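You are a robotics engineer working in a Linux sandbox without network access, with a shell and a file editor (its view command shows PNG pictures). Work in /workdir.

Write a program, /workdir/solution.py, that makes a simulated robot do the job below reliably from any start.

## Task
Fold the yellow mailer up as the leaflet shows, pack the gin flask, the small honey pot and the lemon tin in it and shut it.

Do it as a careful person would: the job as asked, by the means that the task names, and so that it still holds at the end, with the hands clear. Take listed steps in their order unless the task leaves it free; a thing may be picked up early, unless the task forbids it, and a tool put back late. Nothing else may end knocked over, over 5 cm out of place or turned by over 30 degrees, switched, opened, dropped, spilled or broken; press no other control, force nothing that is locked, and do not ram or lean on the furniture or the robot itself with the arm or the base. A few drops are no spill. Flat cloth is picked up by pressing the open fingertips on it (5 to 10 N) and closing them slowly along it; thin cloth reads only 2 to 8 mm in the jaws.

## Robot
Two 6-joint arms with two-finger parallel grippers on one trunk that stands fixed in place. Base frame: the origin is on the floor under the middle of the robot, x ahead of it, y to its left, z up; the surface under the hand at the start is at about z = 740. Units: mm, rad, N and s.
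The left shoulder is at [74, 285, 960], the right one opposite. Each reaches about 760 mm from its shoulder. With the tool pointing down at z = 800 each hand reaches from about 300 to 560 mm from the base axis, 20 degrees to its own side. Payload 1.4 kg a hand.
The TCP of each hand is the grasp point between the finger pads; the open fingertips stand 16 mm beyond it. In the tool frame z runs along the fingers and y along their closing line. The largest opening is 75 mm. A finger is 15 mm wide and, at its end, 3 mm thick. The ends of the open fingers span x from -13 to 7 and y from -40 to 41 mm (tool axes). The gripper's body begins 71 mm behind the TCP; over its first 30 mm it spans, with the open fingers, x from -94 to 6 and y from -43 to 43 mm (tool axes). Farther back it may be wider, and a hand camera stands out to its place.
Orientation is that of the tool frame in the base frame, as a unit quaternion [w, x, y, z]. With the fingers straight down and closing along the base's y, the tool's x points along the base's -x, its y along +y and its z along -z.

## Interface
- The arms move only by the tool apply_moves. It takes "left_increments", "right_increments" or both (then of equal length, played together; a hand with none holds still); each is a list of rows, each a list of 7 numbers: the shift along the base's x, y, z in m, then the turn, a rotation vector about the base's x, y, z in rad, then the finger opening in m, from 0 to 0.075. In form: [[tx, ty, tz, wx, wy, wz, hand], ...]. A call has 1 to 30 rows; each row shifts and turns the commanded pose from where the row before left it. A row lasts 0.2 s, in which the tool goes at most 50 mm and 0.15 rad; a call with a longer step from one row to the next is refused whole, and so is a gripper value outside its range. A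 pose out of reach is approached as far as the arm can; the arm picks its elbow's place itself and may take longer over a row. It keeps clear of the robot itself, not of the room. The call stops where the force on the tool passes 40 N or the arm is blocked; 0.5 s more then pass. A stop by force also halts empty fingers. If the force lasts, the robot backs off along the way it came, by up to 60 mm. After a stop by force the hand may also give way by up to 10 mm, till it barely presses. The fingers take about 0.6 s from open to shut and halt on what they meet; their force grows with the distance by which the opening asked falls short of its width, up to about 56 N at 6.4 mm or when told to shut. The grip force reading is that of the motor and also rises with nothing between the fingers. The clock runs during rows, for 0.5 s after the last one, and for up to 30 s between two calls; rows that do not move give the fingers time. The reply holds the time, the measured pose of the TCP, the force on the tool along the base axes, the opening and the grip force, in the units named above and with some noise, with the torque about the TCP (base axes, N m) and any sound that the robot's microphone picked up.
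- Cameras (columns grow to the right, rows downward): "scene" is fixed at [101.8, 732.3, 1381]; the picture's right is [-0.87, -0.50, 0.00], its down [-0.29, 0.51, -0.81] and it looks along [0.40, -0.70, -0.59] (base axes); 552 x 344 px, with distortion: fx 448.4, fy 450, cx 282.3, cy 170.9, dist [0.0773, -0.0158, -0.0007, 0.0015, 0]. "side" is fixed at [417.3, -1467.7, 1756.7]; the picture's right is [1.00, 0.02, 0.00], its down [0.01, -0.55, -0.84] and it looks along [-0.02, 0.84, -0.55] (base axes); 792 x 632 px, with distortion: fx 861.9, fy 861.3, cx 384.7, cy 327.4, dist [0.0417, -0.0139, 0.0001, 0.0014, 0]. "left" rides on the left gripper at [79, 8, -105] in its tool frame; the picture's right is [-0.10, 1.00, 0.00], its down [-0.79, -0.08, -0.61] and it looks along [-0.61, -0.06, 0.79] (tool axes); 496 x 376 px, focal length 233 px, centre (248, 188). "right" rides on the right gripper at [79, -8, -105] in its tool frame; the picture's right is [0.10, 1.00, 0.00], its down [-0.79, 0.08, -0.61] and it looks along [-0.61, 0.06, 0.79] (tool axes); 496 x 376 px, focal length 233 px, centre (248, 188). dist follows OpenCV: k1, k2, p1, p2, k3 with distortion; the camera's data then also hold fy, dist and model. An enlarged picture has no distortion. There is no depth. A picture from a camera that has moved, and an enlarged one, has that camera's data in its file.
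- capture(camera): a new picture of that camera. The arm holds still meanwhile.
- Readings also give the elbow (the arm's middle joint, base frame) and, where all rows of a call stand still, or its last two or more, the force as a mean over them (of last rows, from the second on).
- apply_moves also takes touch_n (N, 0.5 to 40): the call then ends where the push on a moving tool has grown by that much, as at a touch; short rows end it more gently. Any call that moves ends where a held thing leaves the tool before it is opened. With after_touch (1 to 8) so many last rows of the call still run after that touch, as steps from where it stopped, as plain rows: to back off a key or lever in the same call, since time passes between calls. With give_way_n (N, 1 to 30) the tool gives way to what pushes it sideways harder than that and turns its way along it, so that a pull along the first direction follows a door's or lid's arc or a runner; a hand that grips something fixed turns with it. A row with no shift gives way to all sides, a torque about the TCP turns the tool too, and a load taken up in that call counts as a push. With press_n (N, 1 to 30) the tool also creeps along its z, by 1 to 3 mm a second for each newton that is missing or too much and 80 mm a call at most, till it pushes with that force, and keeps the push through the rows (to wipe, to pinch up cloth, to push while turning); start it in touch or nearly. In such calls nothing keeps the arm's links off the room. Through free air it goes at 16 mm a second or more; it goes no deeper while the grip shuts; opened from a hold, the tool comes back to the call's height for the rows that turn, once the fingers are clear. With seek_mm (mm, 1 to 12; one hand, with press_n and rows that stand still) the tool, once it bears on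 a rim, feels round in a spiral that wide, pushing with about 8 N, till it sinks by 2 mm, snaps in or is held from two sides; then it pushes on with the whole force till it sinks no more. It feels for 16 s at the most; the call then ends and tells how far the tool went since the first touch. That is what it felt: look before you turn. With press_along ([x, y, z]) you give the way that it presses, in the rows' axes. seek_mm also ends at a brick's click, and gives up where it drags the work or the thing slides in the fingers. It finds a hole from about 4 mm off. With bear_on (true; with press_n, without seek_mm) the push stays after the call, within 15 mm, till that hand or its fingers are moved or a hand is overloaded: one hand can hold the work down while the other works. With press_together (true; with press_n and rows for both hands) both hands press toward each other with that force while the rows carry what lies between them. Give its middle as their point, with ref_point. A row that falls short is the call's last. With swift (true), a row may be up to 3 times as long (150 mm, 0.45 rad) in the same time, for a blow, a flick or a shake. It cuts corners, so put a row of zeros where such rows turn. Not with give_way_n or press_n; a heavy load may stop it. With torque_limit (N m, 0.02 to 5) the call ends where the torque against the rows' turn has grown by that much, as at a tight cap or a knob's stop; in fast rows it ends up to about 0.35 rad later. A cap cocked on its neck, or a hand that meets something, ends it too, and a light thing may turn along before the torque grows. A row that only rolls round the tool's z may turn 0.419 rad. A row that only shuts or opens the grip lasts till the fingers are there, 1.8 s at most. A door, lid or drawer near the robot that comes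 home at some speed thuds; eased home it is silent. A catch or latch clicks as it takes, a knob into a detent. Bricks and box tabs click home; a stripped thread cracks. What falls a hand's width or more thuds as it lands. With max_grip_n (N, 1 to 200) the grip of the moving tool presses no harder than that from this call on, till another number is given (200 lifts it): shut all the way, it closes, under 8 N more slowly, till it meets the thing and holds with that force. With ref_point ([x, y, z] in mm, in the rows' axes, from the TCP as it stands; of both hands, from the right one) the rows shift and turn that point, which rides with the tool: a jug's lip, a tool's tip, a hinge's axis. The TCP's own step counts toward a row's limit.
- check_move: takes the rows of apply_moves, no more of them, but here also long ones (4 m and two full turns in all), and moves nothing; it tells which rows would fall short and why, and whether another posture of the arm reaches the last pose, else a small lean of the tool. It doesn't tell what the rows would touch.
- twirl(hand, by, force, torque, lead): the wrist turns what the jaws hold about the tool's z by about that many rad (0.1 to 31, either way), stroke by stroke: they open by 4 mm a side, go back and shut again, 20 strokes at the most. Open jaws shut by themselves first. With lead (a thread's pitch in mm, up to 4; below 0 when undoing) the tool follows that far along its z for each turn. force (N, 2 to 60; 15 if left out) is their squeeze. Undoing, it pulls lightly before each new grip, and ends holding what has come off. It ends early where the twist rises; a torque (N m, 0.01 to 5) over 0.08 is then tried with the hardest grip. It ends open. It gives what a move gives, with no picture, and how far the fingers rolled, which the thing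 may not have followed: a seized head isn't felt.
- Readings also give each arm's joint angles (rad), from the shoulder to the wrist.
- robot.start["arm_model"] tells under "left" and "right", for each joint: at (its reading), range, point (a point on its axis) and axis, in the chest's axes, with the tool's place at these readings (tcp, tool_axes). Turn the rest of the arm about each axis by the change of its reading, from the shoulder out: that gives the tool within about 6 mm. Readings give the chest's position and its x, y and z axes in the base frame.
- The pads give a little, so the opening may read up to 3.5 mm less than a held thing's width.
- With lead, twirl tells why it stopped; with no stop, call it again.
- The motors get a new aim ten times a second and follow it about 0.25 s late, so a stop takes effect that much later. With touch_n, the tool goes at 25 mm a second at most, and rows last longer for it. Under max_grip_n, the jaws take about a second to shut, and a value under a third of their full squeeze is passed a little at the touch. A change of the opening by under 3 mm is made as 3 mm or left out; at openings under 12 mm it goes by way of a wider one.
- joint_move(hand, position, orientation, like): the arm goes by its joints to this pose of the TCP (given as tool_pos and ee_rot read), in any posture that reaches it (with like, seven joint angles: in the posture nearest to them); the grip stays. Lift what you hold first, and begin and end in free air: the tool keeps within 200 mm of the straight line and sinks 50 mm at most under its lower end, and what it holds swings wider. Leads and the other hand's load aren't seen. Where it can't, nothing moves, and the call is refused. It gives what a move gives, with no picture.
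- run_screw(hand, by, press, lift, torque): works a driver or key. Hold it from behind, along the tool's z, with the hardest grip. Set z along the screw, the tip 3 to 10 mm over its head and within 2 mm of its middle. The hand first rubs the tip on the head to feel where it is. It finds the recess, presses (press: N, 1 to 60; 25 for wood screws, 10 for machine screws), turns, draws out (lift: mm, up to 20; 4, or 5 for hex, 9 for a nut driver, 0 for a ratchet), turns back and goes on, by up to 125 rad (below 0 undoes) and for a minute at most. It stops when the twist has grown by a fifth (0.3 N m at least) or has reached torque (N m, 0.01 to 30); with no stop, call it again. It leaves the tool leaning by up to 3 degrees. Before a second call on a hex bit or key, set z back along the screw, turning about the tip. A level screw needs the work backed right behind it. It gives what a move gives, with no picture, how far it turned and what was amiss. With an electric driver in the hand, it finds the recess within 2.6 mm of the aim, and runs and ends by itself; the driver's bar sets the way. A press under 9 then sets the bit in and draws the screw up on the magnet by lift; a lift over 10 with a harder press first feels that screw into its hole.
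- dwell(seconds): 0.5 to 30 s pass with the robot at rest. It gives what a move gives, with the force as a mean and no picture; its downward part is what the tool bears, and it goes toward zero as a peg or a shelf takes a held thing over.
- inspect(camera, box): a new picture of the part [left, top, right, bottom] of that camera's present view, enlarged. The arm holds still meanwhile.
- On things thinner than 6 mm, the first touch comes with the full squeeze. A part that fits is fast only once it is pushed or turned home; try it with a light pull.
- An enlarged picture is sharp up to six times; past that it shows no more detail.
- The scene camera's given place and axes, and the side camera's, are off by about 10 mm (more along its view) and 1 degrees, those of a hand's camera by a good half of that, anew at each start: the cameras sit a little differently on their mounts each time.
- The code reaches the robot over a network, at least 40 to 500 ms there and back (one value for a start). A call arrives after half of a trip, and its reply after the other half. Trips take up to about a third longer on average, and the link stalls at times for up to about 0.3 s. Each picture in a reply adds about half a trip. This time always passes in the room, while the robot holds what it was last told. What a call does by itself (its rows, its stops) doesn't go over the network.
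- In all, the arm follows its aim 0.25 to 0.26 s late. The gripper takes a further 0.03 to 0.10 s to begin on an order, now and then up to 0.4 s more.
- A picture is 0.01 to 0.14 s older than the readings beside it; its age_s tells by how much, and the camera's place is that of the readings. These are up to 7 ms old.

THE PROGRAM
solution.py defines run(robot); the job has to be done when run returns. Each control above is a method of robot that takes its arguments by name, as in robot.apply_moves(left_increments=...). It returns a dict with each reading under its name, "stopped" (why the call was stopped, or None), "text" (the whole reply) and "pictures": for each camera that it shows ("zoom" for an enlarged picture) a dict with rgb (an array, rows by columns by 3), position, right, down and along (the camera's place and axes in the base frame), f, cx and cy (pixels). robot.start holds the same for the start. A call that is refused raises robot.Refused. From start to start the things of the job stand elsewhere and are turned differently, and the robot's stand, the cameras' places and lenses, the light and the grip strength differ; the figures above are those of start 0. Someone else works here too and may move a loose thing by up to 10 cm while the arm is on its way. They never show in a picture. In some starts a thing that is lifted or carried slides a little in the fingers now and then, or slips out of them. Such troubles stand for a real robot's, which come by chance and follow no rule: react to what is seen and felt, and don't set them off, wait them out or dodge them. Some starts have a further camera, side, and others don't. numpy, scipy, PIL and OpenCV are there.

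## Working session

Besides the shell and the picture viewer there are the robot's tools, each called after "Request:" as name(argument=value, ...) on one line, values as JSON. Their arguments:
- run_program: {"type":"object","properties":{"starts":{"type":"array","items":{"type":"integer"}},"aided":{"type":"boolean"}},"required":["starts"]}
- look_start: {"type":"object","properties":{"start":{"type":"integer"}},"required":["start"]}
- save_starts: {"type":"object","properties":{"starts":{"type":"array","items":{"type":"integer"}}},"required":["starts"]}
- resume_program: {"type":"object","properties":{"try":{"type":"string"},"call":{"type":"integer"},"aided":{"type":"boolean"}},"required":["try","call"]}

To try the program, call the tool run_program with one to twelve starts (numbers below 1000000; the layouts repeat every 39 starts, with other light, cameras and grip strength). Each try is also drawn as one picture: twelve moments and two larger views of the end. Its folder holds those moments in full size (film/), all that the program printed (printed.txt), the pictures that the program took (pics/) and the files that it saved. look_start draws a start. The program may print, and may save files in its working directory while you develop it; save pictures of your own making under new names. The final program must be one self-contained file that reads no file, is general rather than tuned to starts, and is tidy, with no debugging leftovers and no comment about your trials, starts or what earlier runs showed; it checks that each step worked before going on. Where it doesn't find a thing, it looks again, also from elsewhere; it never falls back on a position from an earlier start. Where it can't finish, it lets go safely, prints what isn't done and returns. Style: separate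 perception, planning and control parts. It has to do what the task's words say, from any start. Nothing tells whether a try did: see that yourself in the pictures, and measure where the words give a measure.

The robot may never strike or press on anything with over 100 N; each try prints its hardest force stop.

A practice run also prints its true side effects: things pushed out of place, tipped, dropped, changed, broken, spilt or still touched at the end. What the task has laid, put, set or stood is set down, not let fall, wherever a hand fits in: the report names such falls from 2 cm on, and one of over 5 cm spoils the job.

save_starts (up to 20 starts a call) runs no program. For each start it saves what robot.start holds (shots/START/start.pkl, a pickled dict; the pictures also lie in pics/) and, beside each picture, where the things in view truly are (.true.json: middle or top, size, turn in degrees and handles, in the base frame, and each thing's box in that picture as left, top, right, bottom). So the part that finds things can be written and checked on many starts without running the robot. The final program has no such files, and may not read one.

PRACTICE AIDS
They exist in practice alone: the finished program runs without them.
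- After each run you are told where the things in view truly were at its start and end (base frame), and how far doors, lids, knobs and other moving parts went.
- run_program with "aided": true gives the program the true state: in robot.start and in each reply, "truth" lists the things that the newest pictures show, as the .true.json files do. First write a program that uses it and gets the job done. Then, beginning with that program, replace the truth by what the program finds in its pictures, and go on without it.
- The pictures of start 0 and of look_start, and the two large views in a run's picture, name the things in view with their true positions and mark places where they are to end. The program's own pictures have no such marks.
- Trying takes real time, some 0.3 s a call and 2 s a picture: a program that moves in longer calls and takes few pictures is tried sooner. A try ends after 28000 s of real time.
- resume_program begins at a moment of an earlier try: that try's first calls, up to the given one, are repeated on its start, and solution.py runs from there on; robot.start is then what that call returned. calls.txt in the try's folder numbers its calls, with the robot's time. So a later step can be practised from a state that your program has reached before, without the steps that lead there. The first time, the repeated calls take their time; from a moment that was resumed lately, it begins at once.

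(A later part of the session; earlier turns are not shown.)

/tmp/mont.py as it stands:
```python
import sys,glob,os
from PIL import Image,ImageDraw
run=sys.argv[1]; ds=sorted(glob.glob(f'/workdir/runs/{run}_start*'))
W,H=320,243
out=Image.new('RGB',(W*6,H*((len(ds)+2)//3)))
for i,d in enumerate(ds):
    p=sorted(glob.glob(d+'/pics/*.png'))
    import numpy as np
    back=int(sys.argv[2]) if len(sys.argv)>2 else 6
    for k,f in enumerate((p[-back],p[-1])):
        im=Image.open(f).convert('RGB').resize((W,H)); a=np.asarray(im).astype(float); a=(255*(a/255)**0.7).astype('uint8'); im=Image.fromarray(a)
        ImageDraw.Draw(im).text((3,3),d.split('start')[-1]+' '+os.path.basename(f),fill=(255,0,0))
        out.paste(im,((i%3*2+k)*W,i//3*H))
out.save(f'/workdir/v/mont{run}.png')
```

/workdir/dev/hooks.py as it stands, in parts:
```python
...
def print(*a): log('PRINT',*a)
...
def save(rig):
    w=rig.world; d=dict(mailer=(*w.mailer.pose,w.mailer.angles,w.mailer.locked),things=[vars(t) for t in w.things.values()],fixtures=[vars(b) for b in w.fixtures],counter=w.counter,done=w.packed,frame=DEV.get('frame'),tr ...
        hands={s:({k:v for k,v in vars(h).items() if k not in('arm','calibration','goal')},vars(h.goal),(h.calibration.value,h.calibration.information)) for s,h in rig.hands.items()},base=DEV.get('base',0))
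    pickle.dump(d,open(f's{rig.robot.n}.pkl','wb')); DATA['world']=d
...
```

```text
truly, parts that move: yellow mailer right inner wall turns from 90 (shut) to 0 (open) degrees: 0 at the start, 0 to 112.5 on the way, 98.3 at the end; yellow mailer right wall top turns from 90 (shut) to 0 (open) degrees: 0 at the start, 0 to 95.3 on the way, 80.9 at the end; yellow mailer right outer wall turns from 90 (shut) to 0 (open) degrees: -0 at the start, -0.1 to 90.5 on the way, 89.6 at the end; yellow mailer right front ear turns from 90 (shut) to 0 (open) degrees: -0 at the start, -0 to 172 on the way, 89.5 at the end; yellow mailer front wall turns from 90 (shut) to 0 (open) degrees: 0 at the start, 0 to 92.5 on the way, 89.2 at the end; yellow mailer right back ear turns from 90 (shut) to 0 (open) degrees: 0 at the start, 0 to 172 on the way, 89.5 at the end; yellow mailer left front ear turns from 90 (shut) to 0 (open) degrees: -0 at the start, -0 to 172 on the way, 89.5 at the end; yellow mailer left outer wall turns from 90 (shut) to 0 (open) degrees: -0 at the start, -0 to 90.5 on the way, 89.6 at the end
The mailer is folded, packed and shut.

start 292: the program ran to its end; ended at 1524 s after 707 calls; force stops 1, the hardest at 40 N; side effects: none; picture: runs/172_start292/film.png
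truly, at the start (base frame, mm): yellow mailer middle [440.0, 28.0, 741.0], turned 144.0 degrees; gin flask middle [418.0, 396.0, 751.0], turned -13.0 degrees; yellow mailer inside top [438.0, 24.0, 743.0], turned 144.0 degrees; small honey pot middle [588.0, -256.0, 756.0], turned 159.0 degrees; lemon tin middle [471.0, -347.0, 749.0], turned 143.0 degrees; yellow mailer tuck flap middle [299.0, -169.0, 741.0], turned to -0.0 degrees (shut 90.0, open 0.0); yellow mailer lid middle [344.0, -106.0, 741.0], turned to -0.0 degrees (shut 90.0, open 0.0); yellow mailer left lid wing middle [427.0, -167.0, 741.0], turned to 0.0 degrees (shut 90.0, open 0.0); yellow mailer back wall middle [391.0, -40.0, 741.0], turned to -0.0 degrees (shut 90.0, open 0.0); yellow mailer left back ear middle [485.0, -105.0, 741.0], turned to 0.0 degrees (shut 90.0, open 0.0); yellow mailer right lid wing middle [260.0, -46.0, 741.0], turned to 0.0 degrees (shut 90.0, open 0.0); yellow mailer right inner wall middle [288.0, 136.0, 741.0], turned to 0.0 degrees (shut 90.0, open 0.0); yellow mailer right wall top middle [314.0, 118.0, 741.0], turned to 0.0 degrees (shut 90.0, open 0.0); yellow mailer right outer wall middle [341.0, 99.0, 741.0], turned to -0.0 degrees (shut 90.0, open 0.0); yellow mailer right back ear middle [300.0, 28.0, 741.0], turned to 0.0 degrees (shut 90.0, open 0.0); yellow mailer right front ear middle [395.0, 160.0, 741.0], turned to -0.0 degrees (shut 90.0, open 0.0)
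truly, at the end (base frame, mm): yellow mailer middle [417.0, -21.0, 741.0], turned -95.0 degrees; gin flask middle [443.0, -5.0, 754.0], turned 175.0 degrees; yellow mailer inside top [421.0, -21.0, 743.0], turned -95.0 degrees; small honey pot middle [398.0, 18.0, 759.0], turned 54.0 degrees; lemon tin middle [402.0, -67.0, 752.0], turned 124.0 degrees; yellow mailer right wall top middle [410.0, -111.0, 800.0], turned to 81.4 degrees (shut 90.0, open 0.0); yellow mailer left wall top middle [425.0, 69.0, 800.0], turned to 80.6 degrees (shut 90.0, open 0.0); yellow mailer left front ear middle [395.0, 71.0, 769.0], turned to 89.5 degrees (shut 90.0, open 0.0); yellow mailer right front ear middle [379.0, -108.0, 769.0], turned to 89.5 degrees (shut 90.0, open 0.0); yellow mailer right lid wing middle [411.0, -103.0, 776.0], turned to 90.4 degrees (shut 90.0, open 0.0); yellow mailer right outer wall middle [409.0, -114.0, 771.0], turned to 89.6 degrees (shut 90.0, open 0.0); yellow mailer right inner wall middle [410.0, -107.0, 772.0], turned to 97.8 degrees (shut 90.0, open 0.0); yellow mailer left lid wing middle [425.0, 59.0, 776.0], turned to 93.2 degrees (shut 90.0, open 0.0); yellow mailer left outer wall middle [425.0, 72.0, 771.0], turned to 89.6 degrees (shut 90.0, open 0.0); yellow mailer left inner wall middle [425.0, 65.0, 772.0], turned to 98.6 degrees (shut 90.0, open 0.0); yellow mailer left back ear middle [455.0, 66.0, 769.0], turned to 89.5 degrees (shut 90.0, open 0.0)
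truly, parts that move: yellow mailer tuck flap turns from 90 (shut) to 0 (open) degrees: -0 at the start, -0 to 116.9 on the way, 88.1 at the end; yellow mailer lid turns from 90 (shut) to 0 (open) degrees: -0 at the start, -1 to 91.5 on the way, 91.4 at the end; yellow mailer left lid wing turns from 90 (shut) to 0 (open) degrees: 0 at the start, -1.4 to 172 on the way, 93.2 at the end; yellow mailer back wall turns from 90 (shut) to 0 (open) degrees: -0 at the start, -0.3 to 91.3 on the way, 91.1 at the end; yellow mailer left back ear turns from 90 (shut) to 0 (open) degrees: 0 at the start, 0 to 172 on the way, 89.5 at the end; yellow mailer right lid wing turns from 90 (shut) to 0 (open) degrees: 0 at the start, 0 to 172 on the way, 90.4 at the end; yellow mailer right inner wall turns from 90 (shut) to 0 (open) degrees: 0 at the start, 0 to 104.8 on the way, 97.8 at the end; yellow mailer right wall top turns from 90 (shut) to 0 (open) degrees: 0 at the start, 0 to 92.8 on the way, 81.4 at the end
The mailer is folded, packed and shut.
```

```bash
cd /workdir; cp solution.py fallback_172.py; rm -rf /tmp/src172; cp -r src /tmp/src172; python3 /tmp/mont.py 172 6; python3 - <<'E'
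import glob,json,numpy as np
from PIL import Image,ImageDraw
run='172_start277'
fs=sorted(glob.glob(f'runs/{run}/pics/*.png'),key=lambda f:int(f.split('/')[-1].split('_')[0]))
n=lambda f:int(f.split('/')[-1].split('_')[0])
pairs=[(a,b) for a,b in zip(fs,fs[1:]) if n(b)==n(a)+1 and 'right' in a and 'left' in b]
print([n(a) for a,b in pairs]); print([f.split('/')[-1][:-4] for f in fs if 340<n(f)<640])
E
sed -n '/def spot/,/def confirm/p' src/60_control.py | head -40
```

```text
[81, 102, 121, 144, 166, 186, 203, 221, 249, 335, 352, 406, 423, 440, 453, 495, 514, 544, 584, 619, 655, 692, 727, 761, 797, 832]
['345_right', '352_right', '353_left', '356_right', '363_left', '366_left', '381_left', '406_right', '407_left', '412_right', '418_right', '423_right', '424_left', '427_left', '440_right', '441_left', '444_left', '453_right', '454_left', '459_left', '467_left', '481_right', '483_left', '486_left', '495_right', '496_left', '500_right', '507_right', '514_right', '515_left', '519_right', '529_right', '544_right', '545_left', '548_right', '559_right', '584_right', '585_left', '588_right', '598_right', '619_right', '620_left', '623_right', '634_right']
    def spot(self, side, name):
        """Look closely at a thing that a hand is about to take; tells how far it is from where it was."""
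        world, view = self.world, self.view(side)
        thing, colours = world.things.pop(name), Colours(view, world)
        found = polish(thing, [colours])
        if norm(found.foot - thing.foot) > 8 or colours.match(found)[0] < 0.5:
            found = find_things(world.unpacked(), [view], world).get(name)
        moved = norm(found.foot - thing.foot) if found else np.inf
        self.require(moved < (140 if found and colours.frames(found) else 20), f'the {name} is not where it was')
        world.things[name] = found
        return moved

    def keep_clear(self, side, goals, blocks, fingers=True):
        """Make sure that at these waypoints the arm touches none of the blocks, with its fingers or apart from them."""
        hand = self.hands[side]
        goals = [goal.after(hand.goal) for goal in goals]
        q, _ = hand.arm.solve(np.array([goal.place for goal in goals]), np.array([goal.turn for goal in goals]))
        parts = fingers | ~FINGER
        gaps = clearance(hand.spheres(q, [goal.width for goal in goals])[:, parts], RADII[parts], blocks)
        self.require(gaps.min() > self.GAP + self.SPARE / 3, 'the hand has no room', Infeasible)


class Rehearsal(Rig):
    """Goes through a skill without moving, to learn whether it can be done and what room it takes.

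    Margins are wider for a pose that the mailer has yet to be slid to.
    """
    MARGINS, NEARER = ((0.035, 3), (0.05, 6), (0.07, 10)), (0, 10)

    def __init__(self, rig, pose=None, things=(), caution=2):
        world = rig.world
        self.world = replace(world, mailer=world.mailer.at(*(world.mailer.pose if pose is None else pose)), packed=dict(world.packed),
                             things={name: thing for name, thing in world.things.items() if name in things})
        self.hands, self.heard, self.trace = {side: copy.copy(hand) for side, hand in rig.hands.items()}, '', []
        self.ROOM, self.SPARE = self.MARGINS[rig.caution % 3 if pose is None else caution]
        self.expect(self.world.mailer)
        for side, hand in self.hands.items() if pose is not None else ():
            hand.goal = resting(side)
            hand.q = hand.arm.solve(hand.goal.place, hand.goal.turn)[0]
```

View /workdir/v/mont172.png

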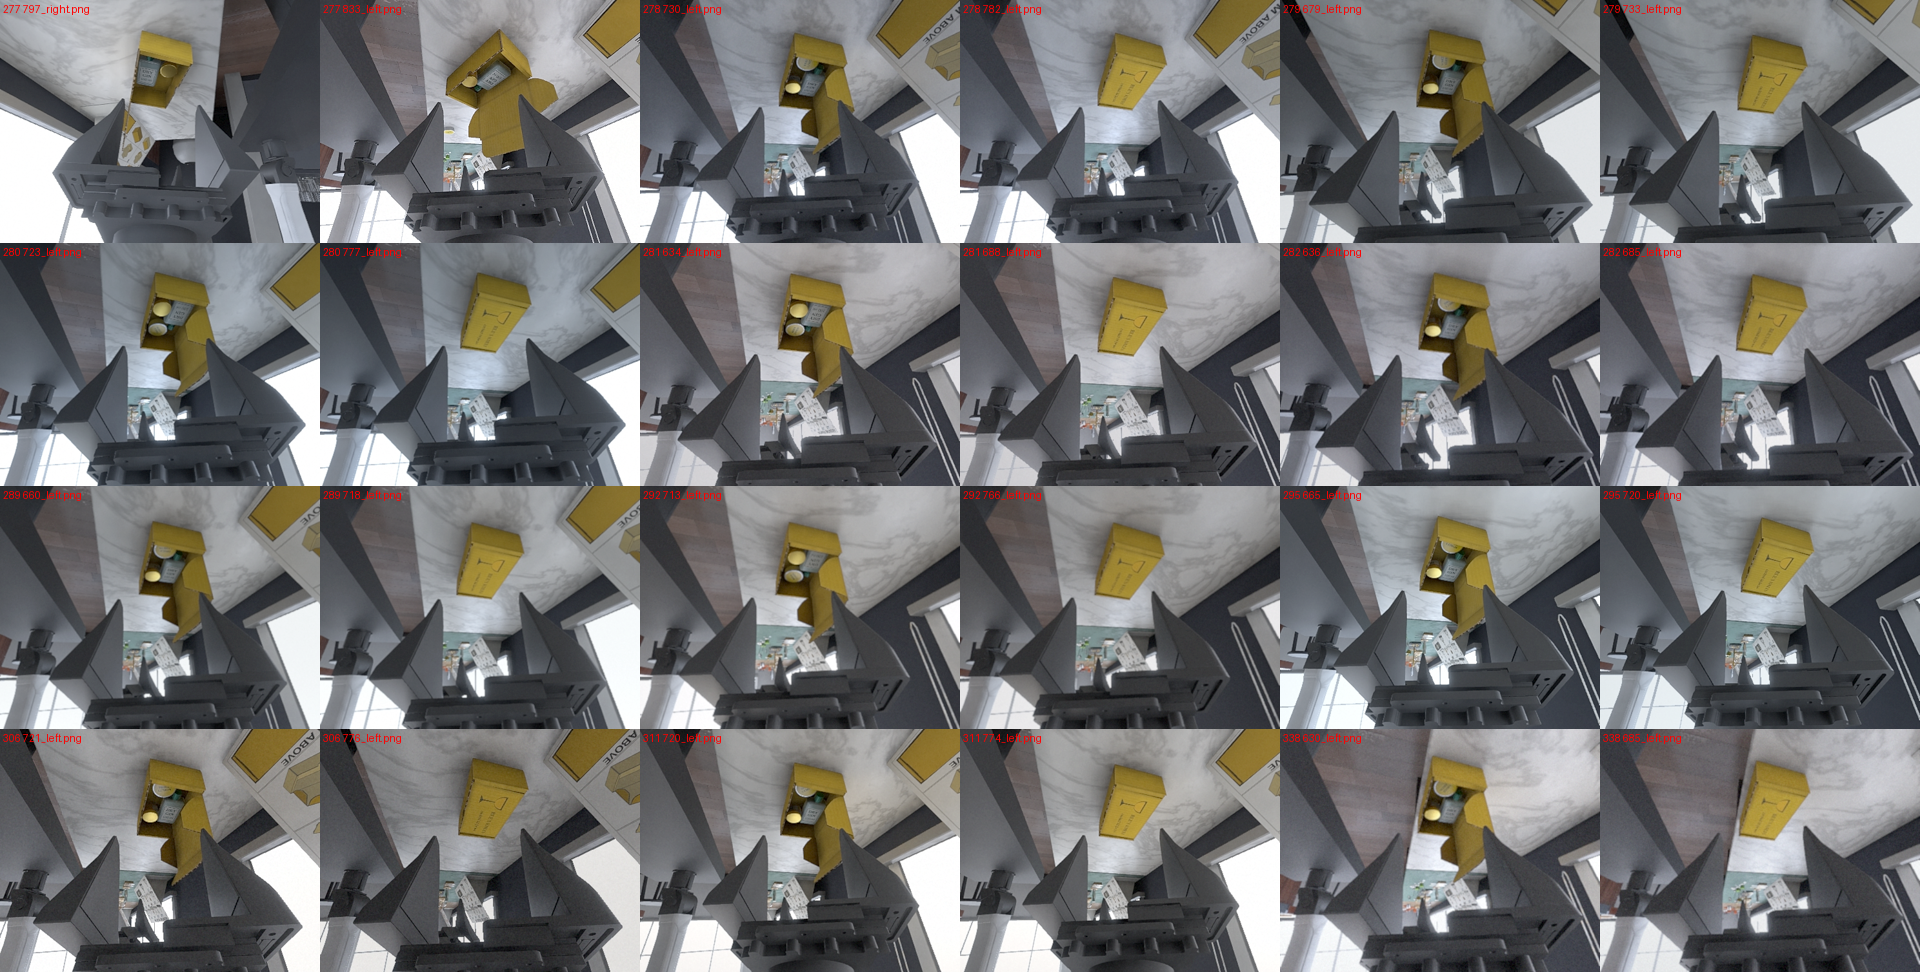

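```bash
cd /workdir; python3 - <<'E'
from PIL import Image,ImageDraw
import numpy as np
ns=['424_left','427_left','441_left','444_left','454_left','459_left','467_left','483_left']
out=Image.new('RGB',(4*440,2*334))
for i,n in enumerate(ns):
    a=np.asarray(Image.open(f'runs/172_start277/pics/{n}.png').convert('RGB')).astype(float); im=Image.fromarray((255*(a/255)**0.7).astype('uint8')).resize((440,334))
    ImageDraw.Draw(im).text((3,3),n,fill=(255,0,0)); out.paste(im,(i%4*440,i//4*334))
out.save('v/f277.png')
E
```

```text
(no output)
```

View /workdir/v/f277.png

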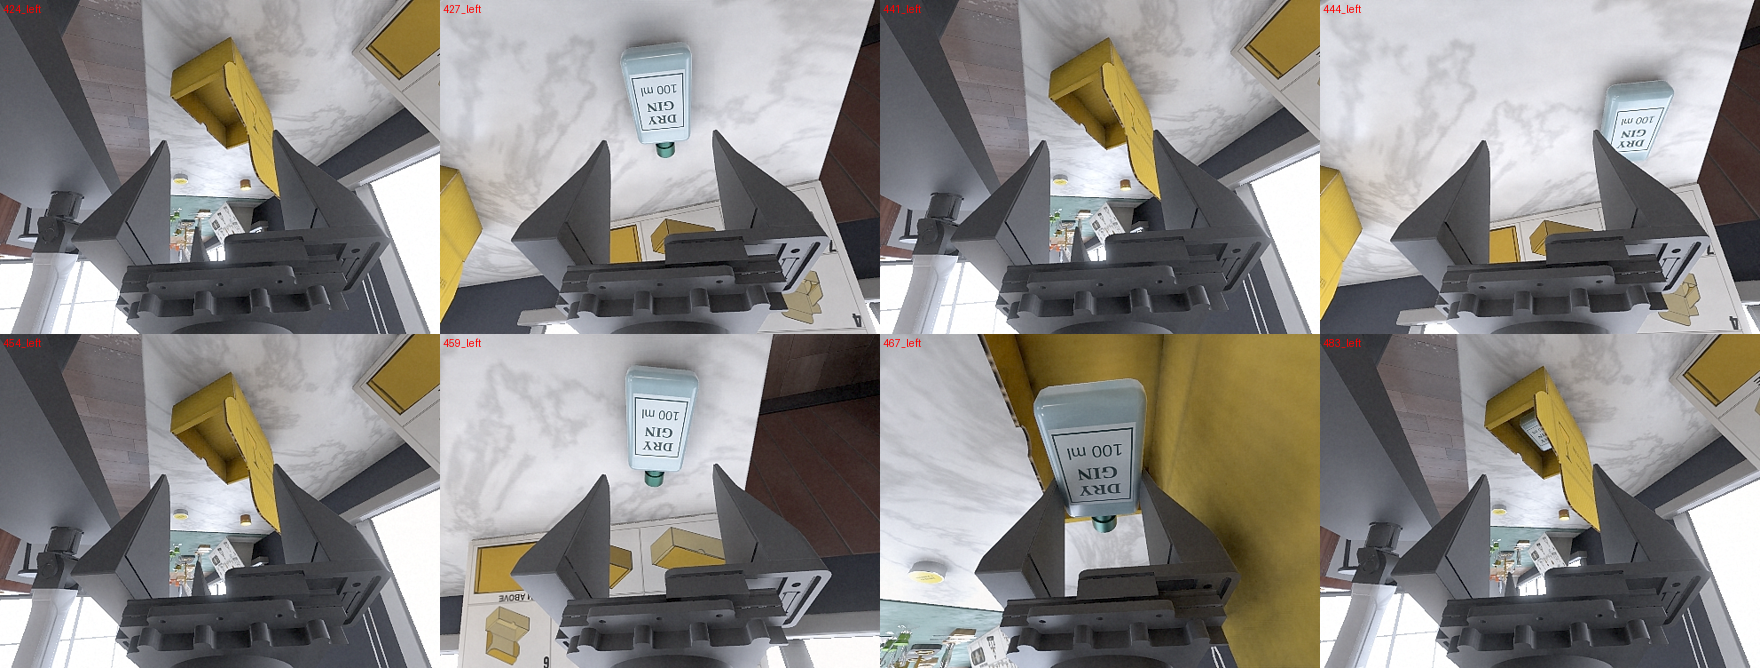

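```bash
cd /workdir; cat src/*.py | cmp - solution.py && echo "solution.py = final build"; ls runs/172_start292; for f in runs/172_start292/solution.py; do [ -f $f ] && cmp $f solution.py && echo "same as run 172"; done; grep -nE "open\(|pickle|truth|imwrite|\.save\(|np\.load|TODO|DEBUG" solution.py; grep -nE "^(import|from) " solution.py; grep -n "print(" solution.py; python3 -c "import solution; print(callable(solution.run))"
```

```text
solution.py = final build
calls.txt
film
film.png
pics
printed.txt
solution.py
same as run 172
6:import collections
7:import contextlib
8:import copy
9:import itertools
10:from dataclasses import dataclass, field, replace
11:from functools import partial
13:import cv2
14:import numpy as np
15:from scipy.spatial.transform import Rotation
2903:            print(f'Setback while trying to {doing}: {setback}.')
2914:    print('Not done: ' + ', '.join(undone) + '.' if undone else 'The mailer is folded, packed and shut.')
True
```

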